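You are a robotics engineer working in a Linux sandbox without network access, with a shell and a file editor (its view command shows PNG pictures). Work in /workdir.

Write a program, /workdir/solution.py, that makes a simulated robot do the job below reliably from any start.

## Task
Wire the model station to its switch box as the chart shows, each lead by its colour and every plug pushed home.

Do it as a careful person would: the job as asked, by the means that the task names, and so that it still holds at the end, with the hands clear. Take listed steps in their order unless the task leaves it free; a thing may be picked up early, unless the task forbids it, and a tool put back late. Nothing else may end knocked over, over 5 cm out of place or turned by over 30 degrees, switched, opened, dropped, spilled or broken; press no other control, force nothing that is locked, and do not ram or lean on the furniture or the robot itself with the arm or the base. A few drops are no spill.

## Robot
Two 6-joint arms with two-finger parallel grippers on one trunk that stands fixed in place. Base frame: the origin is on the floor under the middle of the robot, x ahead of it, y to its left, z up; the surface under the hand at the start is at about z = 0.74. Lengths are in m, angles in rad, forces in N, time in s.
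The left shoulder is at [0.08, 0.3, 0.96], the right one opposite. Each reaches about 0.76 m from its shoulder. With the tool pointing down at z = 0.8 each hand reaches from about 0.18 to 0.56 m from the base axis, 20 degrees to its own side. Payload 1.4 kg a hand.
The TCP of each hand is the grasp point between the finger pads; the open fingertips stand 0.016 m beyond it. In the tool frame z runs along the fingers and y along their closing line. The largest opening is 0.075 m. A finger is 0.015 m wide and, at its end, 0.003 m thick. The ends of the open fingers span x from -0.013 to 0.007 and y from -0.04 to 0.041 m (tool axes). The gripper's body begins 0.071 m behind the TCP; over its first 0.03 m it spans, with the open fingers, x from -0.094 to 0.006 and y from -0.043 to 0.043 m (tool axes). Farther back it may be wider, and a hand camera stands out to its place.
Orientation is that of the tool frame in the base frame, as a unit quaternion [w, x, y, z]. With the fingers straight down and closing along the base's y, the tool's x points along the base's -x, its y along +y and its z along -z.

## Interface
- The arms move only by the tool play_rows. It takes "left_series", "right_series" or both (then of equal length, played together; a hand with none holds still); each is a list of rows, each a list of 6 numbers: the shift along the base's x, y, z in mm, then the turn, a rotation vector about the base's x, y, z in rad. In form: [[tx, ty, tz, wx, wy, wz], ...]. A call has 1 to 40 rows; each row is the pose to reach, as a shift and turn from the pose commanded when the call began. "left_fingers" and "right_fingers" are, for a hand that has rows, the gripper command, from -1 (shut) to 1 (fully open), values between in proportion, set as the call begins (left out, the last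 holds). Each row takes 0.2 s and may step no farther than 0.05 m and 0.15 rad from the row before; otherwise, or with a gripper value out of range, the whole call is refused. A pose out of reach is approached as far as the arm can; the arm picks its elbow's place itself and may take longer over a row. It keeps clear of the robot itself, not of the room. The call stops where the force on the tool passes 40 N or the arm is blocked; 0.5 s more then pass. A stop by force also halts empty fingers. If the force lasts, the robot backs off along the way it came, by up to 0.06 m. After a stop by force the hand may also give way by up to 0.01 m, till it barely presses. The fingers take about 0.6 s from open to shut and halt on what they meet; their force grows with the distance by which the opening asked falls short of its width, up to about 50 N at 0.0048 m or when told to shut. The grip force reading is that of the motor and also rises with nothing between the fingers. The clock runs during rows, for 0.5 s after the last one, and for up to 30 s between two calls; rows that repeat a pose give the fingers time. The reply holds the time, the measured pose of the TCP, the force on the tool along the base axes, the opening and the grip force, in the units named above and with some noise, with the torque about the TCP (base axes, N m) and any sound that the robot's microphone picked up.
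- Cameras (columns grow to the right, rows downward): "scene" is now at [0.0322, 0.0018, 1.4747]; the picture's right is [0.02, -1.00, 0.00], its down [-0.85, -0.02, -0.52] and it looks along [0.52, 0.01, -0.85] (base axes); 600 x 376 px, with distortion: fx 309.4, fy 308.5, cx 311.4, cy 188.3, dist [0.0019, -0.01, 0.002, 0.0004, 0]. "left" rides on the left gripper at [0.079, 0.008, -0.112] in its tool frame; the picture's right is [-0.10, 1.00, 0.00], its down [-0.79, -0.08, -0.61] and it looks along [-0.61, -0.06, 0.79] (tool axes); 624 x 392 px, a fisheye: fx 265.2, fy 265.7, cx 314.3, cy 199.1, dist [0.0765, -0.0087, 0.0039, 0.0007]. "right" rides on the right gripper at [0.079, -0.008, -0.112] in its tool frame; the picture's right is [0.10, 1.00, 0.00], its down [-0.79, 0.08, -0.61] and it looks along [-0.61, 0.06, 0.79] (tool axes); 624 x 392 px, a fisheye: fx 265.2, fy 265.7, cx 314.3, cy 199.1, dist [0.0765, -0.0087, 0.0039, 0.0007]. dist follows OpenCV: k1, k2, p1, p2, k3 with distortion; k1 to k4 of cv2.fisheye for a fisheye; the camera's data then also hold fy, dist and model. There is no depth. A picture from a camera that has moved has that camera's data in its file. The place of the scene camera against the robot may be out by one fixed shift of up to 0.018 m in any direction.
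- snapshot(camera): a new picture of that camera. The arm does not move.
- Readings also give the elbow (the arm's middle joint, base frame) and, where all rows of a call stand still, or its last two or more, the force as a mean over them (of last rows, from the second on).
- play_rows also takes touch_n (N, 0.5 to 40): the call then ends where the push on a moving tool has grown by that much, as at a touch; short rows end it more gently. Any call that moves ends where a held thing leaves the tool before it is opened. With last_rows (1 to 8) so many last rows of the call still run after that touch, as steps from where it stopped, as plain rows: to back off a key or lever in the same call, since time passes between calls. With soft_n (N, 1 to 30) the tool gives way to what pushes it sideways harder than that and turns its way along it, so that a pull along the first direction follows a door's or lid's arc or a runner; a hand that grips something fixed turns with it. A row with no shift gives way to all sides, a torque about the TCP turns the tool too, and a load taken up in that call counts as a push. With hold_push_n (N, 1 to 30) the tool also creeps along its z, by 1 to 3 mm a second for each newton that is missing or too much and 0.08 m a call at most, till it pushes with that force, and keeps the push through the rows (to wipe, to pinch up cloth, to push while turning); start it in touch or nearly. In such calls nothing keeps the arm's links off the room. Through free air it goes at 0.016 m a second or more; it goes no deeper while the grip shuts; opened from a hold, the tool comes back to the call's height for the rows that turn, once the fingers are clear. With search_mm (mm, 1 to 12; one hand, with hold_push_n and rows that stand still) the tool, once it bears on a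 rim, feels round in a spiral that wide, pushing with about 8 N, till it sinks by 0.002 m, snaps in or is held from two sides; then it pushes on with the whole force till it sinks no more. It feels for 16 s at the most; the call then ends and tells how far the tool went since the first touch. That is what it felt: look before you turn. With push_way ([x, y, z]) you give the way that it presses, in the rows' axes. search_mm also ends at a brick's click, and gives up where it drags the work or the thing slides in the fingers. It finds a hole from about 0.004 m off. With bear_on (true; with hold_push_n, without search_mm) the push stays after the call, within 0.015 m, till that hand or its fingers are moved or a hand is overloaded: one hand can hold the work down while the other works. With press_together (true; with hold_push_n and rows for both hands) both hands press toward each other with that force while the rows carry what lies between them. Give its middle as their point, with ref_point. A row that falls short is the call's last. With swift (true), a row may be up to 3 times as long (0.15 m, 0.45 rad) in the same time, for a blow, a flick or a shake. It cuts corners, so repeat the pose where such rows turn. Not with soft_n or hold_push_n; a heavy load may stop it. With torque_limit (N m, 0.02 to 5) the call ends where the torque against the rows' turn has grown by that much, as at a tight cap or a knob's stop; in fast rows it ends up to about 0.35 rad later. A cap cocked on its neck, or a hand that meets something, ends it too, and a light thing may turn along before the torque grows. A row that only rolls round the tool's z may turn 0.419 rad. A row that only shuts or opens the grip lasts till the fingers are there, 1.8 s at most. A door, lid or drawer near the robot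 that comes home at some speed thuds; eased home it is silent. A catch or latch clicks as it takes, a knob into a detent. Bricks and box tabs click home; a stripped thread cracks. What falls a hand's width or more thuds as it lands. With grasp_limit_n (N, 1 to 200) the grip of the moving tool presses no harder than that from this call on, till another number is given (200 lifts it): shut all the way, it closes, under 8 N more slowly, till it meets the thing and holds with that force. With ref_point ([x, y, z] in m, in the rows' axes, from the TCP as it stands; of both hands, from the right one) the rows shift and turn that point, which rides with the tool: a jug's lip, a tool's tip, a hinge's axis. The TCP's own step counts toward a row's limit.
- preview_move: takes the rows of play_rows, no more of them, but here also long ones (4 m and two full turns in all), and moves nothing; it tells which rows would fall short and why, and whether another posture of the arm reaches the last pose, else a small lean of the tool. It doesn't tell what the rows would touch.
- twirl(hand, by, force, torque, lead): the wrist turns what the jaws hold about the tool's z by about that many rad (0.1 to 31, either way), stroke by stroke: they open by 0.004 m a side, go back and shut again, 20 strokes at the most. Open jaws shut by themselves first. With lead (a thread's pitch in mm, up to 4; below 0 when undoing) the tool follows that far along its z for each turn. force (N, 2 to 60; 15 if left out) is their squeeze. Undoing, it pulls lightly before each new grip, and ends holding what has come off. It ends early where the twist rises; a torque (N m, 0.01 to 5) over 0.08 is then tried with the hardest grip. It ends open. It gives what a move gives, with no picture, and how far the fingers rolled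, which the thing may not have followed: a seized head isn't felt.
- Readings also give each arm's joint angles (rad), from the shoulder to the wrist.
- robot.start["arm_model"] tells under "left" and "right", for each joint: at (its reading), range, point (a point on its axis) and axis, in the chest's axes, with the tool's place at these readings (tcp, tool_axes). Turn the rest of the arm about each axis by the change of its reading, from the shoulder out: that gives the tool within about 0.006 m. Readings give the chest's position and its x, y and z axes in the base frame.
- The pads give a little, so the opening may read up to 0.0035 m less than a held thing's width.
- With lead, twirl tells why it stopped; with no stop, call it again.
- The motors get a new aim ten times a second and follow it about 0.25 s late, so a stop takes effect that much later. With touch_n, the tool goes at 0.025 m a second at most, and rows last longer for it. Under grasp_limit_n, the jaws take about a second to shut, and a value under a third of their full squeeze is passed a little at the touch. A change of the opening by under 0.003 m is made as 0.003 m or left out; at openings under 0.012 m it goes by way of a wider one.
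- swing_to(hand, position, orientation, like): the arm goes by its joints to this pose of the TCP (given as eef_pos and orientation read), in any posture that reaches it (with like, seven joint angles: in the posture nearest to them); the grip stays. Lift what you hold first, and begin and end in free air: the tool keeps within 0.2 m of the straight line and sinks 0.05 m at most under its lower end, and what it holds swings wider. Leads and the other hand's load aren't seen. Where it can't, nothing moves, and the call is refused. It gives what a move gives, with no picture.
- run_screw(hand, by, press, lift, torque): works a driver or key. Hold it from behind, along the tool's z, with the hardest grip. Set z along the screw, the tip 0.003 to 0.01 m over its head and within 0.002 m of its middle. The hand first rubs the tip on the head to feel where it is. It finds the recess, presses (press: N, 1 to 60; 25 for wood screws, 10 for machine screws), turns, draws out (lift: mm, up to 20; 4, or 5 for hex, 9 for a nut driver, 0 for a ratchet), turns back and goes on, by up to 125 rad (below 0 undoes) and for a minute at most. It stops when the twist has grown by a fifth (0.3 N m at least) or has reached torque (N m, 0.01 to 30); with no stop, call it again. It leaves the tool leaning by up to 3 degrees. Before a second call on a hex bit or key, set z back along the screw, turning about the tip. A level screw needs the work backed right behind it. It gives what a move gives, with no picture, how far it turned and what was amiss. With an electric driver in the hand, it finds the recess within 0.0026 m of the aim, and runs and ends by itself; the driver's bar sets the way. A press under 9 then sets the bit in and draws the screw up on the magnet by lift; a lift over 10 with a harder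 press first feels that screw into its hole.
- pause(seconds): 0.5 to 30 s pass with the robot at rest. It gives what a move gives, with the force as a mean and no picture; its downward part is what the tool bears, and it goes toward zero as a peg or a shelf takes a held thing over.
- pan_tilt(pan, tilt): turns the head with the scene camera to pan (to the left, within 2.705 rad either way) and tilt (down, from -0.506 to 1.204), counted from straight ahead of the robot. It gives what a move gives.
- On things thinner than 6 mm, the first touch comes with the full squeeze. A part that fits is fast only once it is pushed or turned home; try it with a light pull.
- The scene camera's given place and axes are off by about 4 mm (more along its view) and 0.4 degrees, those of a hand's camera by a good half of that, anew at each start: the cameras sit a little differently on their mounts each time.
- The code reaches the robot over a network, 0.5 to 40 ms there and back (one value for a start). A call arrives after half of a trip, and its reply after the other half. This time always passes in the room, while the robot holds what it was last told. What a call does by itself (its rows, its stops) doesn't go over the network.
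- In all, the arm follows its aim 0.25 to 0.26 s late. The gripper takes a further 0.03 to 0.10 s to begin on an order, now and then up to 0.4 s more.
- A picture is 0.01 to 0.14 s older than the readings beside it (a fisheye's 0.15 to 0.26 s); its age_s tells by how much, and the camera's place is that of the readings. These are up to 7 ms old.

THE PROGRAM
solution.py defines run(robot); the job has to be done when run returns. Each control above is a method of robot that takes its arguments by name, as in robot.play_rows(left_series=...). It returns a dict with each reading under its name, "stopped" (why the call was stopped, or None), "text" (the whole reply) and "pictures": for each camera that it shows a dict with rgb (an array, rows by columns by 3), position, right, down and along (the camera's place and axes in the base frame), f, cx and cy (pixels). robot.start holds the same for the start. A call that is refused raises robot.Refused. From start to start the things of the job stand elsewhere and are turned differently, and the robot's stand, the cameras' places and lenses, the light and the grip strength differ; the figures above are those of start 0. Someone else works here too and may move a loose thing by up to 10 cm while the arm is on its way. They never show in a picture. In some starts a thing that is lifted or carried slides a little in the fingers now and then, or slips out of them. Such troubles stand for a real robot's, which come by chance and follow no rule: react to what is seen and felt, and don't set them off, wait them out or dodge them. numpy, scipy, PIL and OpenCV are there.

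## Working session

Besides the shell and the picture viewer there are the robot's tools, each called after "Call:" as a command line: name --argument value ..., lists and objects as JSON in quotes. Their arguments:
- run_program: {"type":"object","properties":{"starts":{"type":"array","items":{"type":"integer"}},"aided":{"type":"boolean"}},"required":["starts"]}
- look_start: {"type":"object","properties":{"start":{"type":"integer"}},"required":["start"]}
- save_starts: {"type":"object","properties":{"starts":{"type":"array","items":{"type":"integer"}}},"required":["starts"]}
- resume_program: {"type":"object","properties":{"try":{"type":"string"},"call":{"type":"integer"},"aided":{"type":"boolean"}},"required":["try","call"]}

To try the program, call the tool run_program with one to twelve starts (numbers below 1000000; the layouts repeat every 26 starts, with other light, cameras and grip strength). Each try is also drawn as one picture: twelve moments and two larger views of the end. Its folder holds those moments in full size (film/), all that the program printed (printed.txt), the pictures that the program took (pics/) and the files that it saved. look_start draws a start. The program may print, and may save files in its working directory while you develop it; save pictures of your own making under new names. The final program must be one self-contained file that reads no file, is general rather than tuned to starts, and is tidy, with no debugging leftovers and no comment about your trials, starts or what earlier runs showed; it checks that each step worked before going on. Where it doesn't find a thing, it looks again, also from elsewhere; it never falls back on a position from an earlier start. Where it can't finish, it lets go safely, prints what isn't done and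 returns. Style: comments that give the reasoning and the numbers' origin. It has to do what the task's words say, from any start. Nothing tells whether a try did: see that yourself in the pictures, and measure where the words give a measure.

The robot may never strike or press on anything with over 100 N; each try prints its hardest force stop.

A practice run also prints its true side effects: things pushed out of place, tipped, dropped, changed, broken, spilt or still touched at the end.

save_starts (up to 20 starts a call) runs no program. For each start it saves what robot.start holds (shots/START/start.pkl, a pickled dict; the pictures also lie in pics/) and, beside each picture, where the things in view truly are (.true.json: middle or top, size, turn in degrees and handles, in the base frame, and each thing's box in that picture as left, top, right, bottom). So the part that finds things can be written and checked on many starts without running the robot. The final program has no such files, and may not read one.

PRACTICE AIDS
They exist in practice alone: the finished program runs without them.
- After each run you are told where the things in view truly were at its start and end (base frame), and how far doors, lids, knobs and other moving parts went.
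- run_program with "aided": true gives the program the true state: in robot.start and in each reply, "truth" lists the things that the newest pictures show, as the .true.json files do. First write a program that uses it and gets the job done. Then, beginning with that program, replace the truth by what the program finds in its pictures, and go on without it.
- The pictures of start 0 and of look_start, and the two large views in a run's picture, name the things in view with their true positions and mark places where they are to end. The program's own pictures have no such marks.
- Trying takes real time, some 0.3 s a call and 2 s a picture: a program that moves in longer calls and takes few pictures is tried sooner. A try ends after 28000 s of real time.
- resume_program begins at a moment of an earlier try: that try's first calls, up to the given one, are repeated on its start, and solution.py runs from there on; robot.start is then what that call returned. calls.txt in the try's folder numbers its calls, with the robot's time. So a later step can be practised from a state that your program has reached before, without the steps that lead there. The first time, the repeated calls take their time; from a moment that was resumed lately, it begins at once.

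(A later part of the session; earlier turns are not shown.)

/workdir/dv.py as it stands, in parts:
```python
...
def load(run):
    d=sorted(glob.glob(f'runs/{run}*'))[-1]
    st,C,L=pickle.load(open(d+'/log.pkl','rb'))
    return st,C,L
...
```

```bash
cd /workdir && sed -n 258,402p src/e_job.py
```

```text
    def overlook(self, spot, turn=0):
        """A picture from above a point with the nearer hand, whose heading can be turned to see round a cord."""
        arms = sorted(self.arms, key=lambda arm: -arm.sign * spot[1] - 0.1 * (arm not in self.parked))
        for tilt in rad([0, 12, 25, 38]):
            for arm in arms:
                for yaw in rad((np.array([-20, 10, -50]) - turn) * arm.sign):
                    R = tool_axes(yaw, tilt)
                    # The part of the picture that the fingers leave free lies about 15 degrees ahead of the tool.
                    p = spot - 0.24 * heading(yaw, tilt + rad(15 - 90)) - R @ [0.079, 0, -0.112]
                    if arm.room(p, R) > 0.05 and self.clearance(arm, p, R, 0.075) > 0.02:
                        self.travel(arm, p, R, opening=0.075)
                        return self.look(arm)
        return None

    def survey(self, spot, turn=0):
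        """Notes the free plugs and the bare table around a point."""
        view = self.overlook(np.r_[spot[:2], LYING], turn)
        if view:
            seen = self.in_sight(view, self.ground, 35, 0.4)
            self.litter[seen] = view.sample(cv2.dilate(view.clutter, np.ones((3, 3))), self.ground[seen])
            self.spot(view, [colour for colour in WIRING if self.open_ends(colour)], spot, 0.5)

    def search(self, colour=None, turn=0):
        """Goes over the table: all of it, or from where a lead was lost until it is found."""
        spots = [self.rig.box.world([x, y, 0]) for x, y in
                 [(-0.12, -0.2), (-0.1, -0.33), (0.03, -0.3), (0.17, -0.32), (0.07, -0.1), (-0.11, 0.0), (0.07, 0.1),
                  (0.17, 0.32), (0.03, 0.3), (-0.1, 0.33), (-0.12, 0.2)]]
        if colour:
            near, anchor = self.lost_at.get(colour, self.home(colour, 0).nose), self.anchor(colour)
            spots = [near] + sorted((spot for spot in spots if anchor is None or np.linalg.norm(spot - anchor) < CORD + 0.12),
                                    key=lambda spot: np.linalg.norm(spot - near))
        for spot in spots:
            self.survey(spot, turn)
            if colour and any(plug.score > 0.6 for plug in self.loose[colour]):
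                break

    def standing_out(self, view, colour, end):
        """How far a plug stands out of its socket in a picture; None if it does not show there."""
        home = self.home(colour, end)
        if not view or not view.sees(home.at(-np.linspace(0, BODY + CONE, 5))).all():
            return None
        plug = fit_plug([view], colour, Plug(home.at(-0.003), home.axis), (0.004, 0.0008, 1e-4, 0.03, 1e-3))
        NOTE("inspect", colour, end, (home.nose - plug.nose) * 1000, plug.score, view.tracked)
        return float((home.nose - plug.nose) @ home.axis) if plug.score > 0.4 else None

    # ------------------------------------------------------------ planning

    def socket_axes(self, arm, held, target):
        """Tool axes that line a held plug up with its socket and leave the arm room to push; None if there are none."""
        for lean in rad([0, 10, -10, 20, -20]):
            R = tool_axes(target.yaw, TILT, lean)
            R = rotm(np.cross(R @ held.axis, target.axis)) @ R
            q = arm.angles(target.nose - R @ held.nose, R)
            # With the elbow bent by less than 0.75 rad, the arm is too near its full reach to be led finely.
            if q is not None and q[2] > 0.75 and arm.chain.room(
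                    q + arm.torques(q, 24 * target.axis, target.nose) / STIFFNESS) > 0.03:
                return R
        return None

    def choose_grip(self, plug, target, limit=40):
        """The cheapest grip that an arm can take: (cost, grip, whether the plug can go straight into the target)."""
        options = []
        for arm in self.arms:
            for tilt, tilt_cost in ((35, 0), (31, 0.4), (40, 0.5), (20, 0.2), (5, 0.4)):
                serves = bool(target and tilt > 30 and self.socket_axes(arm, Grip(arm, rad(tilt)).held(), target) is not None)
                for part, margin in plug.crowding or [("body", WIDE)]:
                    cost = (tilt_cost + plug.crowding.get((part, margin), 0) + 0.7 * (margin == NARROW)
                            + (part != "body") * (1 + tilt / 30) - 0.3 * (arm.sign * plug.nose[1] > 0)
                            + sum(1 + 2 * (part == failed) for place, failed in self.failures
                                  if np.linalg.norm(place - plug.middle) < 0.015))
                    for back in (0, 180):
                        direct = serves and part == "body" and not back
                        options += [(cost + RELAY * (not direct) + (lean / 12) ** 2 + (skew / 22) ** 2 * WIDE / margin,
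                                     direct, arm, tilt, lean, skew + back, part, margin)
                                    for lean in (0, 10, -10, 20, -20) for skew in range(-60, 61, 10)]
        reaches = {}
        for cost, direct, arm, *angles, part, margin in sorted(options, key=lambda option: option[0]):
            if cost > limit:
                break
            key = (arm, *angles, part)
            if reaches.get(key, True):
                grip = Grip(arm, *wrap(rad(angles)), part, margin)
                p, R = grip.pose(plug)
                reaches[key] = arm.room(p, R) > 0.06 and arm.room(p + 0.03 * UP, R) > 0.02
                if reaches[key] and self.clearance(arm, p, R, grip.opening) > 0.003:
                    return cost, grip, direct
        return 99, None, False

    def in_the_way(self, colour, plug):
        """Whether a plug lies where its twin and the cord would cover it once that is in the box."""
        x, y, _ = self.rig.box.local(plug.middle) - self.rig.box.local(self.home(colour, 0).nose)
        return -0.16 < x < 0 and abs(y) < 0.07

    def plan(self, colour, plug):
        """(cost, grip, direct) for handling this plug next."""
        ends = self.open_ends(colour)
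        twins = [other for other in self.loose[colour] if other is not plug]
        blocked = len(ends) == 2 and any(self.in_the_way(colour, twin) for twin in twins[:1])
        key = (ends[0], blocked, len(self.failures))
        if key not in plug.plans:
            plug.plans[key] = self.choose_grip(plug, None if blocked else self.home(colour, ends[0]))
        cost, grip, direct = plug.plans[key]
        x, y, _ = self.rig.box.local(plug.middle)
        # Wired cords hang in loops before the box. So leads that lie there go first, then the inner sockets.
        cost += 0.25 * abs(WIRING[colour][0] - 3) - 2 * (x < 0 and abs(y) < 0.22) - 4 * (len(ends) == 1)
        return cost + 8 * max(0.7 - plug.score, 0) + 0.3 * bool(grip and grip.arm in self.parked), grip, direct

    # ------------------------------------------------------------ handling

    def pick(self, colour, plug, grip):
        """Takes a plug off the table and returns its pose in the tool frame."""
        arm, planned = grip.arm, plug
        p, R = grip.pose(plug)
        height = next(h for h in (0.09, 0.07, 0.05, 0.03) if h < 0.04 or arm.room(p + h * UP, R) > 0.02)
        self.travel(arm, p + height * UP, R, opening=max(grip.opening, 0.028))
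        first = self.look(arm)
        # Someone may have moved it by 0.1 m meanwhile.
        self.spot(first, [colour], plug.middle, 0.28)
        self.lost_at[colour] = plug.middle
        plug = min(self.loose[colour], key=lambda new: np.linalg.norm(new.middle - planned.middle), default=None)
        if plug is None or np.linalg.norm(plug.middle - planned.middle) > 0.02 or plug.axis @ planned.axis < 0.95:
            raise Setback("the plug is not where it was")
        if plug.crowding[grip.part, grip.margin] > planned.crowding[grip.part, grip.margin] + 4:
            raise Setback("something lies beside the plug")
        self.loose[colour].remove(plug)
        p, R = grip.pose(plug)
        arm.go([(p + 0.024 * UP, R)], hold=2, step=0.025, opening=grip.opening)
        # The second, flatter view also tells the plug's height.
        plug = fit_plug([first, self.look(arm)], colour, plug, (0.002, 0.002, 0.001, 0.05, 1e-3), (0.02, 0.02, 0.004, 0.3, 1e-3))
        NOTE("plug", plug.middle, plug.axis, plug.score, self.truth(colour))
        if plug.score < 0.3:
            raise Setback("the plug is not where it was")
        p, R = grip.pose(plug)
        for height in (0.02, 0.017, 0.014, 0.009, 0.004, 0):
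            arm.step(p + height * UP, R)
        arm.press(p, R, -3 * UP, PAD)
        NOTE("down", (arm.pose()[0] - p) * 1000, arm.force)
        self.handled += 1
        arm.grip(0)
        p, R = arm.pose()
        # The pads turn the plug square to themselves.
        axis = unit(np.cross(R[:, 1], UP))
        axis *= np.sign(axis @ plug.axis)
        held = Plug(plug.middle + axis * BODY / 2, axis).seen_from(p, R)
        held.nose[1] = 0
```

```bash
cd /workdir && cat src/c_rig.py
```

```text
# ---------------------------------------------------------------- station and switch box

CELL = 0.0006  # m a pixel in straightened faces: about what a hand's camera resolves when close


class Unit:
    """The station or the box. pose is x, y and yaw of the foot of its front's middle; local x leads into it."""

    def __init__(self, pitch, socket_z, width, height, depth):
        self.pitch, self.socket_z = pitch, socket_z
        self.width, self.height, self.depth = width, height, depth
        self.pose = np.zeros(3)

    def world(self, local, pose=None):
        x, y, yaw = self.pose if pose is None else pose
        return np.asarray(local, float) @ rotm(yaw * UP).T + [x, y, TABLE]

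    def local(self, points):
        return (np.asarray(points, float) - [*self.pose[:2], TABLE]) @ rotm(self.pose[2] * UP)

    def socket(self, k):
        """Socket k, counted from the left and from 0."""
        return self.world([0, (3 - k) * self.pitch, self.socket_z])

    def distance(self, points):
        """Of points from the unit's block."""
        half = np.array([self.depth, self.width, self.height]) / 2
        return np.linalg.norm(np.maximum(np.abs(self.local(points) - half * [1, 0, 1]) - half, 0), axis=-1)


class Face:
    """A unit's front or top as a straightened picture, with marks that can be found again."""

    RIM = 50   # cells around the face
    HALF = 15  # a mark is a patch of 19 mm, enough for a socket's ring

    def __init__(self, owner, top=False):
        self.owner = owner
        rim = self.RIM * CELL
        self.across = np.array([0, -CELL, 0])
        if top:
            self.normal, self.down, tall = UP, np.array([-CELL, 0, 0]), owner.depth
            self.origin = np.array([owner.depth + rim, owner.width / 2 + rim, owner.height])
        else:
            self.normal, self.down, tall = np.array([-1.0, 0, 0]), -CELL * UP, owner.height
            self.origin = np.array([0, owner.width / 2 + rim, owner.height + rim])
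        self.points = lattice(self.origin, self.across, self.down,
                              int(owner.width / CELL) + 2 * self.RIM, int(tall / CELL) + 2 * self.RIM)
        self.texture, self.marks = None, []
        self.total, self.weights = 0.0, 1e-9

    def cell(self, local):
        return tuple(int(round((local - self.origin) @ way / CELL ** 2)) for way in (self.across, self.down))

    def sketch(self, labels):
        """Draws a front from its measures: 14.6 mm gold rings, on the station in 59 by 40 mm white labels."""
        owner = self.owner
        y, z = self.points[..., 1], self.points[..., 2]
        dy, dz = (y / owner.pitch + 0.5) % 1 * owner.pitch - owner.pitch / 2, z - owner.socket_z
        beyond = np.abs(y) > 3.5 * owner.pitch
        layers = [(np.minimum(owner.width / 2 - np.abs(y), z), (0.15, 0.15) if labels else (0.85, 0.85))]
        if labels:
            layers += [(np.minimum(0.0295 - np.abs(dy), 0.0198 - np.abs(dz - 0.0047)) - beyond, (1, 1)),
                       (np.minimum(0.026 - np.abs(dy), 0.005 - np.abs(dz - 0.0175)) - beyond, (0.65, 0.65))]
        layers += [(0.0073 - np.hypot(dy, dz) - beyond, (0.8, 0.25)),
                   (0.0022 - np.hypot(dy, dz) - beyond, (0.15, 0.15))]
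        image = np.full(y.shape + (2,), (0.9, 0.75))  # the table's tone
        for depth, tone in layers:
            image += np.clip(depth / CELL + 0.5, 0, 1)[..., None] * (tone - image)
        self.texture = cv2.GaussianBlur(image.astype(np.float32), (0, 0), 1.5)
        self.marks = [self.cell([0, k * owner.pitch, owner.socket_z]) for k in range(-3, 4)]
        if labels:
            self.marks += [self.cell([0, (k + 0.5) * owner.pitch, owner.socket_z - 0.013]) for k in range(-4, 4)]

    def gather(self, view):
        """Adds a tracked picture to the face's mean picture; near and square views count most."""
        points = self.owner.world(self.points)
        rays = self.owner.local(view.p) - self.points
        weight = view.sees(points) * (np.maximum(rays @ self.normal, 0) / (rays ** 2).sum(-1) ** 1.25) ** 3
        weight = cv2.GaussianBlur(cv2.erode(weight, np.ones((15, 15))), (0, 0), 3)[..., None]
        self.total, self.weights = self.total + weight * view.sample(view.tone, points), self.weights + weight

    def learn(self, marks):
        """Adds marks in the lettering, so that the face can be tracked when plugs hide its rings."""
        self.texture = (self.total / self.weights).astype(np.float32)
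        self.marks = self.marks + [self.cell(mark) for mark in marks]

    def matches(self, view, reach):
        """Looks for each mark within reach (m) of where it should be: (unit, place on it, pixel)."""
        if not self.marks:
            return []
        h, r = self.HALF, int(reach / CELL)
        cols, rows = np.array(self.marks).T
        places = self.points[rows, cols]
        facing = unit(self.owner.local(view.p) - places) @ self.normal > 0.22
        found = []
        for i, j, place, ok in zip(cols, rows, places, facing & view.sees(self.owner.world(places))):
            if not ok:
                continue
            corner = place - (h + r) * (self.across + self.down)
            side = 2 * (h + r) + 1
            patch = view.sample(view.tone, self.owner.world(lattice(corner, self.across, self.down, side, side)))
            fit = cv2.matchTemplate(patch, self.texture[j - h:j + h + 1, i - h:i + h + 1], cv2.TM_CCOEFF_NORMED)
            _, score, _, (a, b) = cv2.minMaxLoc(fit)
            if score > 0.78 and 0 < a < 2 * r and 0 < b < 2 * r:
                seen = (place + (a - r + vertex(fit[b, a - 1:a + 2])) * self.across
                        + (b - r + vertex(fit[b - 1:b + 2, a])) * self.down)
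                found.append((self.owner, place, view.project(self.owner.world(seen))))
        return found

    def slide(self, view, pose, sideways, upward):
        """Slides the whole face in its plane over a picture: the best likeness and its shift."""
        k = 4
        cut = np.s_[self.RIM:-self.RIM + 12:k, self.RIM - 12:-self.RIM + 12:k]
        model = np.ascontiguousarray(cv2.GaussianBlur(self.texture, (0, 0), 2.5)[cut])
        nx, ny = int(sideways / CELL / k), int(upward / CELL / k)
        corner = self.points[cut][0, 0] - k * (nx * self.across + ny * self.down)
        points = lattice(corner, k * self.across, k * self.down, model.shape[1] + 2 * nx, model.shape[0] + 2 * ny)
        fit = cv2.matchTemplate(view.sample(view.tone, self.owner.world(points, pose)), model, cv2.TM_CCOEFF_NORMED)
        _, score, _, (a, b) = cv2.minMaxLoc(fit)
        return score, k * ((a - nx) * self.across + (b - ny) * self.down)


class Rig:
    """Station and box, which are screwed down and so also serve to calibrate the arms.

    One Kalman filter holds their poses and both arms' errors; every picture that shows them improves it.
    """

    GAP = 0.105  # from the box's front to the station's, as built; refined by the filter
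    # What the model of an arm leaves unexplained in one picture (m, rad).
    UNEXPLAINED = np.array([0.0007] * 3 + [0.0025] * 3)

    def __init__(self, arms):
        self.arms = arms
        self.station = Unit(pitch=0.062, socket_z=0.0575, width=0.454, height=0.085, depth=0.13)
        self.box = Unit(pitch=0.042, socket_z=0.018, width=0.316, height=0.0334, depth=0.0445)
        self.front, self.box_front, self.box_top = Face(self.station), Face(self.box), Face(self.box, top=True)
        self.front.sketch(labels=True)
        self.box_front.sketch(labels=False)
        # The scene camera places both to 15 mm and 1 degree, and much better against each other.
        both, each = np.diag([0.015, 0.015, 0.02]) ** 2, np.diag([0.002, 0.002, 0.005]) ** 2
        self.information = np.diag(np.r_[np.ones(6), Arm.SPREAD, Arm.SPREAD] ** -2.0)
        self.information[:6, :6] = np.linalg.inv(np.block([[both + each, both], [both, both + each]]))

    @property
    def state(self):
        return np.r_[self.station.pose, self.box.pose, self.arms[0].errors, self.arms[1].errors]

    @state.setter
    def state(self, x):
        self.station.pose, self.box.pose, self.arms[0].errors, self.arms[1].errors = np.split(x.copy(), [3, 6, 24])

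    def distance(self, points):
        """Of points from the box with its lugs, the station, the models on its top and the chart behind it."""
        local = self.station.local(points)
        blocks = [((0.0, 0.13), 0.227, 0.085), ((0.012, 0.13), 0.22, 0.17), ((0.13, 0.25), 0.24, 0.4),
                  ((-self.GAP, -0.06), 0.158, 0.034), ((-0.093, -0.072), 0.18, 0.005)]
        return np.min([np.linalg.norm(np.maximum(np.maximum([x0, -half, -1] - local, local - [x1, half, top]), 0), axis=-1)
                       for (x0, x1), half, top in blocks], 0)

    def hides(self, view, points):
        """Whether the rig covers points near the table or stands between them and a camera."""
        rays = view.p - points
        rays = rays / rays[..., 2:]
        return np.any([self.distance(points + rays * height) < 0.002 for height in (0, 0.026, 0.075, 0.15)], 0)

    def locate(self, view):
        """The station's pose in a scene picture, coarse to fine, and how well it fits."""
        best, pose = -1.0, np.array([0.52, 0.0, 0.0])
        for depth, turn, count, sideways in ((0.20, 0.4, (41, 11), 0.3), (0.008, 0.05, (9, 11), 0.015)):
            start = pose
            for dx in np.linspace(-depth, depth, count[0]):
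                for yaw in np.linspace(-turn, turn, count[1]):
                    trial = start + [dx, 0, yaw]
                    score, shift = self.front.slide(view, trial, sideways, 0)
                    if score > best:
                        best, pose = score, np.r_[self.station.world(shift, trial)[:2], trial[2]]
        return pose, best

    def set(self, pose):
        self.station.pose = pose.copy()
        self.box.pose = np.r_[self.station.world([-self.GAP, 0, 0])[:2], pose[2]]

    def lock(self, arm, view):
        """First contact of an uncalibrated camera, which may be 6 degrees and 2 cm off, with the rig."""
        middle = self.station.socket(3)
        ray = unit(middle - view.p)

        def aim(sideways, upward):
            score, shift = self.front.slide(view, self.station.pose, sideways, upward)
            seen = unit(self.station.world(self.station.local(middle) + shift) - view.p)
            view.R = rotm(np.cross(seen, ray)) @ view.R
            return score, view.p, view.R

        _, p, R = aim(0, 0.06)
        guesses = []
        for nearer in np.linspace(-0.024, 0.024, 7):
            for roll in rad(np.linspace(-6, 6, 9)):
                view.p, view.R = p + nearer * ray, rotm(ray * roll) @ R
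                aim(0.05, 0.012)
                guesses.append(aim(0.01, 0.005))
        for _, view.p, view.R in sorted(guesses, key=lambda guess: -guess[0])[:8]:
            # The labels repeat, but 17 of the 22 sketched marks fit only if both rows are matched the right way.
            if self.track(arm, view, (0.012, 0.006, 0.003), least=17):
                return True
        return False

    def track(self, arm, view, reaches=(0.007, 0.003), least=7, learn=True):
        """Corrects the camera's pose and the filter by the marks in a picture. False if too few fit.

        An arm that presses on something bends, so the filter must not learn from such a picture.
        """
        before, rest = self.state, arm.rest
        for reach in reaches:
            found = [m for face in (self.front, self.box_front, self.box_top) for m in face.matches(view, reach)]
            if len(found) < 7:
                break
            information, misses = self.adjust(arm, view, found, before)
        else:
            view.fit = (int((misses < 1.2).sum()), len(found), float(np.median(misses)))  # DEV
            if (misses < 1.2).sum() >= max(least, 0.6 * len(found)):
                if learn:
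                    self.information = information
                else:
                    self.state = before
                    arm.pin(view)
                return True
        self.state, arm.rest = before, rest
        arm.place(view)
        return False

    def adjust(self, arm, view, found, before):
        """Gauss-Newton on the filter's state and this picture's own six unknowns, deaf to wrong matches."""
        n = len(before)
        prior = np.zeros((n + 6, n + 6))
        prior[:n, :n], prior[n:, n:] = self.information, np.diag(self.UNEXPLAINED ** -2)
        pixels = np.array([m[2] for m in found])
        first = 6 + 18 * self.arms.index(arm)
        change = np.zeros(n + 6)
        for scale in (30, 8, 3, 1.5, 0.8, 0.6, 0.6, None):
            self.state = before + change[:n]
            arm.rest = (np.zeros(3), np.eye(3))
            arm.place(view)
            view.p, view.R = view.p + change[n:n + 3], rotm(change[n + 3:]) @ view.R
            arm.pin(view)
            points = np.array([owner.world(place) for owner, place, _ in found])
            at = view.project(points)
            misses = np.linalg.norm(pixels - at, axis=1)
            if scale is None:
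                break
            slope = np.stack([(view.project(points + 1e-5 * e) - at) / 1e-5 for e in np.eye(3)], -1)
            H = np.zeros((len(found), 2, n + 6))
            H[..., n:] = np.concatenate([-slope, np.cross(slope, (points - view.p)[:, None])], -1)
            H[..., first:first + 18] = H[..., n:] @ arm.sensitivity(view)
            for row, point, gradient, (owner, _, _) in zip(H, points, slope, found):
                k = 0 if owner is self.station else 3
                row[:, k:k + 2] = gradient[:, :2]
                row[:, k + 2] = gradient @ np.cross(UP, point - owner.world([0, 0, 0]))
            # Marks match to about 0.4 pixels.
            weights = np.repeat(1 / (1 + (misses / scale) ** 2), 2) / 0.4 ** 2
            H = H.reshape(-1, n + 6)
            total = prior + H.T * weights @ H
            change += np.linalg.solve(total, H.T * weights @ (pixels - at).ravel() - prior @ change)
        return total[:n, :n] - total[:n, n:] @ np.linalg.solve(total[n:, n:], total[n:, :n]), misses

    def gather(self, view):
        self.front.gather(view)
        self.box_top.gather(view)

    def learn(self):
        station, box = self.station, self.box
        self.front.learn([[0, k * station.pitch + dy, station.socket_z + 0.0145]
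                                 for k in range(-3, 4) for dy in (-0.016, 0.016)])
        self.box_top.learn([[0.0145, k * box.pitch, box.height] for k in range(-3, 4)]
                           + [[0.036, dy, box.height] for dy in (-0.03, -0.01, 0.01, 0.03)])
```

```bash
cd /workdir && cat src/d_plug.py src/y_dev.py src/z_rec.py dv.py build.sh
```

```text
# ---------------------------------------------------------------- plugs

PIN, BODY, CONE, RADIUS = 0.014, 0.024, 0.012, 0.006  # a plug's parts, measured in close pictures
LYING = TABLE + RADIUS
# Points of a plug's outline: place along the axis, radius, degrees round the rim (0 is the front's middle).
RIMS = np.array([(s, RADIUS, a) for a in (90, -90) for s in np.linspace(-BODY, 0, 6)]
                + [(0, RADIUS, a) for a in (-65, -45, -28, -10, 10, 28, 45, 65)]
                + [(-BODY, RADIUS, a) for a in (115, -115, 135, -135, 152, -152)]
                + [(-BODY - f * CONE, 0.004 - 0.002 * f, a) for f in (0.35, 0.6, 0.85) for a in (90, -90)])
SIDES = np.repeat(np.eye(4, dtype=bool), [6, 6, 8, 12], 1)  # which of them are the two flanks, the nose and the tail
# Each lead's colour as a share of the table's, which cancels the light's and the camera's cast.
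COLOURS = {"red": (0.85, 0.27, 0.26), "yellow": (1.11, 1.03, 0.47), "green": (0.40, 0.70, 0.42),
           "blue": (0.35, 0.56, 1.12), "orange": (1.07, 0.67, 0.34), "black": (0.2, 0.2, 0.2),
           "purple": (0.68, 0.42, 1.05)}
CHROMA = np.array([[1, -1, 0], [1, 1, -2]]) / np.sqrt([[2], [6]])


def table_colour(view, rig):
    """The bare table's colour: the commonest one on the top around the box."""
    points = rig.box.world(lattice(np.array([-0.14, -0.45, 0]), np.array([0, 0.006, 0]), np.array([0.006, 0, 0]), 150, 55))
    seen = view.sample(view.rgb, points)[view.sees(points)]
    seen = seen[(seen[:, 0] > 0.6 * np.percentile(seen[:, 0], 80)) & (seen[:, 2] < 0.9 * seen[:, 0])] if len(seen) else seen
    return np.median(seen, 0) if len(seen) > 100 else None


def even_out(view, table):
    """Gives a picture its colours as shares of the table's, with shadows and the lens's falloff taken out."""
    rgb = cv2.GaussianBlur(view.rgb, (0, 0), 0.6) / table
    light = rgb.mean(-1, keepdims=True)
    # A shadow darkens all channels nearly alike, and by less than 60 %.
    bare = (np.linalg.norm(rgb @ CHROMA.T, axis=-1) < 0.09 * light[..., 0]) & (light[..., 0] > 0.4) & (view.free > 0)
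    weight = cv2.erode(bare.astype(np.float32), np.ones((3, 3)))[..., None]
    total, weights = (cv2.GaussianBlur(x, (0, 0), 9).reshape(x.shape) for x in (rgb * weight, weight))
    view.shares = (rgb * (weights + 0.02) / (total + 0.02)).astype(np.float32)
    view.dark = np.clip((0.8 - view.shares.max(-1)) / 0.3, 0, 1)
    # Shadows are lit by the beige table, so they are browner than a black plug, and its highlight is bluer.
    view.warmth = cv2.GaussianBlur(4 * view.shares[..., 0] - 3 * view.shares[..., 2], (0, 0), 0.6)
    # Held against its neighbourhood's peak, a pale cord comes out as wide as a vivid one. Grain stays under 0.1.
    odd = np.hypot(np.linalg.norm(view.shares @ CHROMA.T, axis=-1),
                   np.clip(np.minimum(0.85 - view.warmth, 0.75 - view.shares.mean(-1)), 0, 1))
    view.clutter = np.clip((odd / np.maximum(cv2.dilate(odd, np.ones((5, 5))), 0.3) - 0.45) / 0.2, 0, 1).astype(np.float32)


def colour_map(view, colour):
    """How much each pixel looks like a lead of this colour, from 0 to about 1."""
    if colour not in view.maps:
        chroma, light = view.shares @ CHROMA.T, view.shares.mean(-1)
        strength = np.linalg.norm(chroma, axis=-1)
        if colour == "black":
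            share = np.clip((0.6 - view.warmth) / 0.35, 0, 1) * view.dark * np.clip(2.5 - strength / 0.06, 0, 1)
        else:
            own = CHROMA @ COLOURS[colour]
            off = wrap(np.arctan2(chroma[..., 1], chroma[..., 0]) - np.arctan2(own[1], own[0]))
            # Red, orange and yellow lie 26 degrees of hue apart, blue and purple 35; green stands alone.
            width = rad({"green": 32, "blue": 19, "purple": 19}.get(colour, 14))
            full = np.linalg.norm(own) / (np.mean(COLOURS[colour]) + 0.5)
            share = strength / (light + 0.5) / full
            if colour in ("blue", "purple"):
                share = (share - 0.35) / 0.65  # against the beige table, white is a pale blue
            share = np.clip(share, 0, 1) * np.exp(-(off / width) ** 4)
        view.maps[colour] = share.astype(np.float32)
    return view.maps[colour]


class Plug:
    """nose is the middle of the body's front, axis points along the pin."""

    def __init__(self, nose, axis, score=0.0):
        self.nose, self.axis, self.score = np.array(nose, float), unit(axis), score
        self.crowding, self.seen, self.plans = {}, -1, {}

    @property
    def yaw(self):
        return np.arctan2(self.axis[1], self.axis[0])

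    def at(self, ahead):
        return self.nose + np.multiply.outer(ahead, self.axis)

    @property
    def middle(self):
        return self.at(-BODY / 2)

    def moved(self, p, R):
        return Plug(R @ self.nose + p, R @ self.axis, self.score)

    def seen_from(self, p, R):
        return Plug(R.T @ (self.nose - p), R.T @ self.axis, self.score)


def outline(view, noses, axes):
    """Points on the outlines of plugs as a camera sees them, the outward directions there, and which show."""
    rays = unit(noses - axes * BODY / 2 - view.p)
    cos = (rays * axes).sum(-1)[:, None]
    side = unit(np.cross(axes, rays))
    ahead = unit(axes - cos * rays)
    cos, sin = np.abs(cos), np.sqrt(1 - cos ** 2)
    along, radius, angle = RIMS[:, 0], RIMS[:, 1], rad(RIMS[:, 2])
    across, forward = radius * np.sin(angle), radius * np.cos(angle) * cos
    points = (noses[:, None] + along[:, None] * axes[:, None] + across[:, None] * side[:, None]
              + forward[..., None] * ahead[:, None])
    square = np.abs(np.cos(angle)) < 0.01
    out = unit((np.where(square, 1, cos + 0.15) * np.sin(angle))[..., None] * side[:, None]
               + np.cos(angle)[:, None] * ahead[:, None])
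    # The cone hides the middle of the rear rim, unless the rim hides the cone.
    behind = (-BODY - along) * sin - forward
    shows = np.where(along < -BODY, behind > RADIUS * cos * 0.9,
                     (along > -BODY) | square | (np.abs(across) > 0.0042) | (RADIUS * cos > 0.6 * CONE * sin))
    return points, out, shows


def contrasts(view, colour, noses, axes, blur):
    """For points on each pose's outline: how much more of the colour lies just inside than just outside."""
    share = colour_map(view, colour)
    points, out, shows = outline(view, noses, axes)
    step = np.minimum(blur * np.linalg.norm(noses - view.p, axis=1) / view.f[0], 0.7 * RADIUS)[:, None, None]
    inner, outer = view.project(points - step * out), view.project(points + step * out)
    outside = view.pick(share, outer)
    if colour == "black":  # anything dark counts a little, or the table's edge would pass for a plug
        outside = np.maximum(outside, 0.4 * view.pick(view.dark, outer))
    contrast = view.pick(share, inner) - outside
    # What a finger covers says nothing either way.
    return np.where(view.pick(view.free, inner) & view.pick(view.free, outer), contrast, 0.25), shows


def outline_scores(view, colour, noses, axes, blur, shows=None):
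    contrast, showing = contrasts(view, colour, noses, axes, blur)
    counts = showing if shows is None else shows
    core = view.sample(colour_map(view, colour), noses[:, None] + np.linspace(-BODY, 0, 7)[1:-1, None] * axes[:, None])
    return 0.8 * (contrast * counts).sum(1) / counts.sum(1) + 0.2 * core.mean(1)


def plug_score(view, colour, nose, axis):
    """From 0 to 1. A cord, a shadow or an edge fits some sides of the outline, only a plug fits all four."""
    (contrast,), (shows,) = contrasts(view, colour, nose[None], axis[None], 2)
    sides = [contrast[side & shows].mean() for side in SIDES if (side & shows).any()]
    return float(np.mean(sides) + min(sides)) / 2


def fit_plug(views, colour, guess, search, trust=None):
    """Fits a plug's pose to pictures by sampling poses and closing in on the best ones.

    search and trust are spreads about the guess: along, sideways, up (m), yaw, pitch (rad). The first is where to
    look; the second what is known beforehand, which settles what one picture cannot show, such as the distance.
    """
    random = np.random.default_rng(0)
    search = np.array(search, float)
    trust = search * 4 if trust is None else np.array(trust, float)
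    side = unit(np.cross(UP, guess.axis))
    frame = np.array([guess.axis, side, np.cross(guess.axis, side)])

    def poses(x):
        axes = heading(x[:, 3], x[:, 4]) @ frame
        return guess.middle + x[:, :3] @ frame + axes * BODY / 2, axes

    mean, spread, shows = np.zeros(5), np.diag(search ** 2), {}
    for blur, count in ((4, 1500), (3, 600), (2.5, 400), (2, 300)) + ((1.4, 300),) * 5:
        x = np.vstack([mean, mean + random.standard_normal((count, 5)) @ np.linalg.cholesky(spread + 1e-14 * np.eye(5)).T])
        if blur < 2 and not shows:
            shows = {view: outline(view, *poses(x[:1]))[2].repeat(count + 1, 0) for view in views}
        scores = sum(outline_scores(view, colour, *poses(x), blur, shows.get(view)) for view in views)
        best = x[np.argsort(0.01 * ((x / trust) ** 2).sum(1) - scores)[:24]]
        mean, spread = best.mean(0), 2 * np.cov(best.T) + 0.02 * np.diag(np.diag(spread))
    nose, axis = poses(mean[None])
    return Plug(nose[0], axis[0], plug_score(views[-1], colour, nose[0], axis[0]))


def spot_plugs(view, colour, points, useful):
    """The plugs of a colour that lie on the useful part of a level lattice of points."""
    cell, half = points[0, 1, 0] - points[0, 0, 0], 14
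    share = view.sample(colour_map(view, colour), points)
    share[~view.sees(points)] = 0.4 if colour == "black" else 0
    x, y = np.meshgrid(*[np.arange(-half, half + 1) * cell] * 2)
    yaws = rad(np.arange(0, 180, 15))
    fits = []
    for yaw in yaws:
        along, across = np.abs(x * np.cos(yaw) + y * np.sin(yaw)), np.abs(y * np.cos(yaw) - x * np.sin(yaw))
        body = (along < BODY / 2) & (across < RADIUS - 0.001)
        flanks = (along < BODY / 2 + 0.004) & (across > RADIUS + 0.002) & (across < RADIUS + 0.007)
        ends = (along > BODY / 2 + 0.006) & (along < BODY / 2 + 0.012) & (across < RADIUS + 0.002)
        kernel = body / body.sum() - 0.7 * flanks / flanks.sum() - 0.3 * ends / ends.sum()
        fits.append(cv2.filter2D(share, -1, kernel.astype(np.float32)))
    best = np.max(fits, 0) * useful
    peaks = np.argwhere((best > 0.25) & (best == cv2.dilate(best.astype(np.float64), np.ones((9, 9)))))
    plugs = []
    for j, i in sorted(peaks, key=lambda peak: -best[tuple(peak)])[:5]:
        axis = heading(yaws[np.argmax([fit[j, i] for fit in fits])])
        both = [fit_plug([view], colour, Plug(points[j, i] + way * BODY / 2, way), (0.003, 0.002, 1e-4, 0.15, 1e-3))
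                for way in (axis, -axis)]
        plug = max(both, key=lambda plug: plug.score + 0.3 * cord_evidence(view, colour, plug))
        if colour == "black":  # much else is black, but has neither a cord nor bare table around it
            ring = plug.middle + 0.025 * heading(rad(np.arange(0, 360, 10)))
            plug.score -= (max(view.sample(view.clutter * view.free, ring).mean() - 0.25, 0)
                           + max(0.3 - cord_evidence(view, colour, plug), 0))
        plugs.append(plug)
    return [plug for plug in plugs if plug.score > 0.35]


def cord_evidence(view, colour, plug):
    """Colour behind a plug, where its cone and cord must be, less colour where its bare pin must be."""
    share = colour_map(view, colour)
    beyond = np.linspace(0.006, 0.018, 7)
    return float(view.sample(share, plug.at(-BODY - beyond)).mean() - view.sample(share, plug.at(beyond)).mean())



def find_nose(view, plug, reach):
    """Moves a held plug across its axis until its front rim fits the picture of that hand's camera.

    The fingers hide or shade the rest of it. Every lead is dark in at least one colour channel, the background is not.
    """
    cell = 0.00025
    top = unit(view.p - plug.nose - plug.axis * ((view.p - plug.nose) @ plug.axis))
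    side = np.cross(top, plug.axis)
    half, n = int(RADIUS / cell) + 10, int(reach / cell)
    corner = plug.nose - (half + n) * cell * (side + top)
    points = lattice(corner, cell * side, cell * top, 2 * (half + n) + 1, 2 * (half + n) + 1)
    pale = np.log(view.sample(view.shares.min(-1), points) + 0.3)
    x, y = np.meshgrid(*[np.arange(-half, half + 1) * cell] * 2)
    beyond = (np.hypot(x, y) - RADIUS) / 0.0009
    # The finger on the camera's side hides the rim from about 50 degrees on.
    kernel = beyond * np.exp(-beyond ** 2) * (np.abs(np.arctan2(x, y)) < rad(52))
    kernel = np.where(kernel > 0, kernel / kernel[kernel > 0].sum(), -kernel / kernel[kernel < 0].sum())
    fit = cv2.matchTemplate(pale, kernel.astype(np.float32), cv2.TM_CCORR)
    _, score, _, (a, b) = cv2.minMaxLoc(fit[:, n - 5:n + 6])  # the fingers keep it centred to about a millimetre
    return Plug(plug.nose + cell * ((a - 5) * side + (b - n) * top), plug.axis, score)


LOG = []
def TRACE(arm, q):
    LOG.append(("move", arm.side, q.copy(), arm.q.copy(), len(arm.robot.calls) - 1))
    r = arm.reply
    if r["stopped"] or "out of reach" in r["text"]:
        print("STOP", len(arm.robot.calls), [l for l in r["text"].split("\n") if "stopped" in l or "reach" in l])
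def SEEN(job, arm, v):
    v.call = len(job.robot.calls) - 1
    LOG.append(("view", "", arm.side, v.call, v.p, v.R, arm.pose(), arm.gap, job.tints[arm], job.robot.last.get("truth"), job.rig.state, v.tracked, getattr(v, "fit", None)))
def HELD(job, arm, v, colour, held, tag):
    LOG.append(("held", tag, colour, v.call, held.nose.copy(), held.axis.copy()))
def NOTE(*a):
    def f(x):
        if isinstance(x, (float, np.floating)): return "%.4g" % x
        if isinstance(x, (list, tuple)): return "(" + " ".join(f(y) for y in x) + ")"
        if isinstance(x, np.ndarray): return "[" + " ".join(("%.4f" if np.abs(x).max() < 1.001 else "%.1f") % y for y in x) + "]"
        return str(x)
    print(len(_REC[0].calls), *[f(x) for x in a], flush=True)
def _truth(job, colour):
    return [(np.array(t["centre"]), t["tilt"]) for t in job.robot.last.get("truth") or [] if colour + " plug" in t["name"]] or ""
Job.truth = _truth
_REC = []


import pickle as _pk, traceback as _tb
np.set_printoptions(precision=4, suppress=True, linewidth=200)
class _Rec:
    def __init__(s, robot):
        s.robot, s.calls, s.start, s.Refused = robot, [], robot.start, robot.Refused
    def __getattr__(s, name):
        def call(**k):
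            r = getattr(s.robot, name)(**k)
            d = dict(r)
            if d.get("pictures"):
                d["pictures"] = {c: {**p, "rgb": cv2.imencode(".png", np.asarray(p["rgb"], np.uint8))[1]} for c, p in d["pictures"].items()}
            s.calls.append((name, k, d))
            if name == 'snapshot': s.last = r
            return r
        return call
_run = run
def run(robot):
    rec = _Rec(robot); _REC.append(rec)
    import sys, io
    out, sys.stdout = sys.stdout, open("dev.txt", "w")
    try:
        _run(rec)
    except Exception:
        print(_tb.format_exc()); raise
    finally:
        sys.stdout.close(); sys.stdout = out
        print("".join(l for l in open("dev.txt") if l.startswith("!"))[-600:])
        _pk.dump((dict(robot.start), rec.calls, globals().get("LOG")), open("log.pkl", "wb"))
import pickle,time,sys,json,glob
from mont import *
for f in ('a_geom','b_arm','c_rig','d_plug'): exec(open(f'src/{f}.py').read())
exec(open('devlib.py').read())
np.set_printoptions(precision=4,suppress=True,linewidth=200)
def load(run):
    d=sorted(glob.glob(f'runs/{run}*'))[-1]
    st,C,L=pickle.load(open(d+'/log.pkl','rb'))
    return st,C,L
def picture(C,i):
    (c,p),=C[i][2]['pictures'].items()
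    return {**p,'rgb':cv2.imdecode(p['rgb'],1)}
def logview(C,l):
    v=View(picture(C,l[3])); v.p,v.R=l[4],l[5]; v.table=l[8]; v.tag=l[1]; v.hand=l[6]; v.gap=l[7]; v.truth=l[9]; v.state=l[10]
    p,R=v.hand
    for sg in (1,-1): v.cover(((np.vstack([FINGER*[1,0,1],FINGER])+[0,v.gap/2,0])*[1,sg,1])@R.T+p,2)
    v.free[int(0.74*len(v.free)):,125:499]=0
    even_out(v,v.table); v.call=l[3]; return v
def zoom(view,pt,s=6,h=30,pts=(),w=None,gamma=.7):
    w=w or h
    c=np.round(view.project(pt)).astype(int)-[w,h]
    im=cv2.copyMakeBorder((255*(view.rgb[...,::-1]/255)**gamma).astype(np.uint8),400,400,400,400,0)
    c=np.clip(c,-390,[600,380])
    im=cv2.resize(im[c[1]+400:c[1]+400+2*h,c[0]+400:c[0]+400+2*w],None,fx=s,fy=s,interpolation=cv2.INTER_CUBIC)
    for e in pts: cv2.circle(im,tuple(np.round((view.project(e)-c+.5)*s-.5).astype(int)),2,(0,255,255),-1)
    return im[::-1,::-1].copy() if view.fisheye else im
#!/bin/bash
# usage: build.sh [extra files]
cat src/a_geom.py src/b_arm.py src/c_rig.py src/d_plug.py "$@" > solution.py
python -m py_compile solution.py
```

```bash
cd /workdir && ls v runs | head -80 && cat t36.py t38.py t25.py devlib.py
```

```text
runs:
003_start4
004_start4
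005_start1
005_start3
005_start4
005_start9
006_start21
007_start21
008_start21
009_start4
010_start4
011_start4
012_start4
013_start4
014_start21
014_start4
015_start8

v:
a.png
b.png
from dv import *
ims=[]
P=[]
for s in range(26):
    st=pickle.load(open(f'shots/{s}/start.pkl','rb'))
    v=View(st['pictures']['scene'])
    class R_: start=st
    rig=Rig([None,None]) if s==0 else rig
    pose,sc=rig.locate(v); rig.set(pose); P.append(pose)
    pts=rig.box.world(lattice(np.array([0.27,0.46,0]),np.array([0,-0.0024,0]),np.array([-0.0024,0,0]),384,190))
    im=(255*(v.sample(v.rgb,pts)[...,::-1]/255)**.8).astype(np.uint8).copy()
    for sg in (1,-1):
        cv2.rectangle(im,(int((.46-sg*.24)/.0024),int((.27-.07)/.0024)),(int((.46-sg*.13)/.0024),int((.27+.07)/.0024)),(255,255,255),1)
    ims.append(im)
pickle.dump(P,open('poses.pkl','wb'))
mont(ims[:24],'v/a.png',4,1,labels=list(range(26)))
from dv import *
class Rb:
    def __init__(s,st): s.start=st
for run in ('014_start4','014_start21','012','011'):
    st,C,L=load(run); V=[l for l in L if l[0]=='view']
    arms=[Arm(Rb(st),s) for s in('left','right')]; rig=Rig(arms); rig.state=V[-1][10]
    for arm in arms:
        out=[]
        for t in (0,7,15,25,35,45):
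            R=tool_axes(0,rad(t)); d=max(.012,.0225-.0004*t)
            p=np.array([.321-.028-d,0.04*arm.sign,.758])-R@[.001,0,.011]
            q=arm.angles(p,R); pn,Rn=arm.chain.pose(q)
            out.append((t,round(arm.spare(q,.011)*1000),arm.strength(q,np.array([1.,0,0]),p+[.03,0,-.01])))
        print(run,arm.side,((pn+Rn@[.079,0,-.112]-p-R@[.079,0,-.112])*1000).round(),out)
for x,y,z in ((.33,.3,.758),(.33,.15,.758),(.42,.2,.758),(.47,0,.758),(.47,.2,.758),(.575,.28,.7975),(.575,.04,.7975),(.43,.2,.7975)):
    arm=arms[0]; out=[]
    for t in (0,7,15,25,35,45):
        R=tool_axes(0,rad(t)); p=np.array([x-.012,y,z])-R@[.001,0,.011]; q=arm.angles(p,R)
        out.append(None if q is None else arm.strength(q,np.array([1.,0,0]),p+[.03,0,-.01]))
    print(x,y,z,out)
from dv import *
st,C,L=load(sys.argv[1])
I=[int(x) for x in sys.argv[2:]]
ims=[];lab=[]
for i in I:
    while C[i-1][0]!='snapshot': i+=1
    p=picture(C,i-1); im=(255*(p['rgb'][...,::-1]/255)**.75).astype(np.uint8)
    ims.append(im[::-1,::-1][70:].copy() if p.get('model')=='fisheye' else im); lab.append(i)
mont(ims,'v/a.png',3 if len(I)>4 else 2,0.8 if len(I)>4 else 1.1,labels=lab)
def draw_plug(im,view,plug,col=(255,255,255),s=1,off=(0,0)):
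    pts,out,sh=outline(view,plug.nose[None],plug.axis[None])
    for uv in view.project(pts[0][sh[0]]): cv2.circle(im,tuple(np.round((uv-off+.5)*s-.5).astype(int)),1,col,-1)
    uv=view.project(plug.at(PIN)); cv2.circle(im,tuple(np.round((uv-off+.5)*s-.5).astype(int)),2,(255,0,255),-1)
def crop_plug(view,plug,s=4,h=40,extra=()):
    c=np.round(view.project(plug.middle)).astype(int)-h
    im=cv2.copyMakeBorder((255*(view.rgb[...,::-1]/255)**.75).astype(np.uint8),400,400,400,400,0)
    c=np.clip(c,-390,[600,380])
    im=cv2.resize(im[c[1]+400:c[1]+400+2*h,c[0]+400:c[0]+400+2*h],None,fx=s,fy=s,interpolation=cv2.INTER_CUBIC)
    draw_plug(im,view,plug,s=s,off=c)
    for e in extra: cv2.circle(im,tuple(np.round((view.project(e)-c+.5)*s-.5).astype(int)),2,(0,255,255),-1)
    return im[::-1,::-1].copy() if view.fisheye else im
```

View /workdir/start0/pics/000_scene.png

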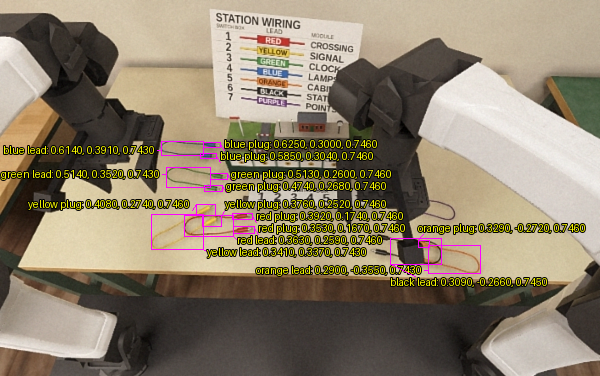

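```bash
cd /workdir && time python t36.py && python -c "
import pickle;P=pickle.load(open('poses.pkl','rb'))
print([(i,round(p[0],3),round(p[1],2)) for i,p in enumerate(P)])" | sed 's/np.float64//g'
```

```text
[(0, (0.524), (0.02)), (1, (0.53), (-0.0)), (2, (0.534), (0.1)), (3, (0.486), (-0.06)), (4, (0.54), (0.0)), (5, (0.486), (0.05)), (6, (0.472), (-0.06)), (7, (0.522), (-0.01)), (8, (0.434), (-0.06)), (9, (0.468), (0.01)), (10, (0.514), (0.1)), (11, (0.544), (0.0)), (12, (0.48), (0.05)), (13, (0.534), (0.1)), (14, (0.48), (-0.09)), (15, (0.474), (-0.04)), (16, (0.428), (0.06)), (17, (0.528), (-0.05)), (18, (0.476), (-0.14)), (19, (0.426), (-0.06)), (20, (0.532), (-0.05)), (21, (0.578), (0.1)), (22, (0.548), (0.0)), (23, (0.534), (0.0)), (24, (0.518), (0.0)), (25, (0.486), (-0.04))]
real	1m5.079s
user	1m3.918s
sys	0m0.131s
```

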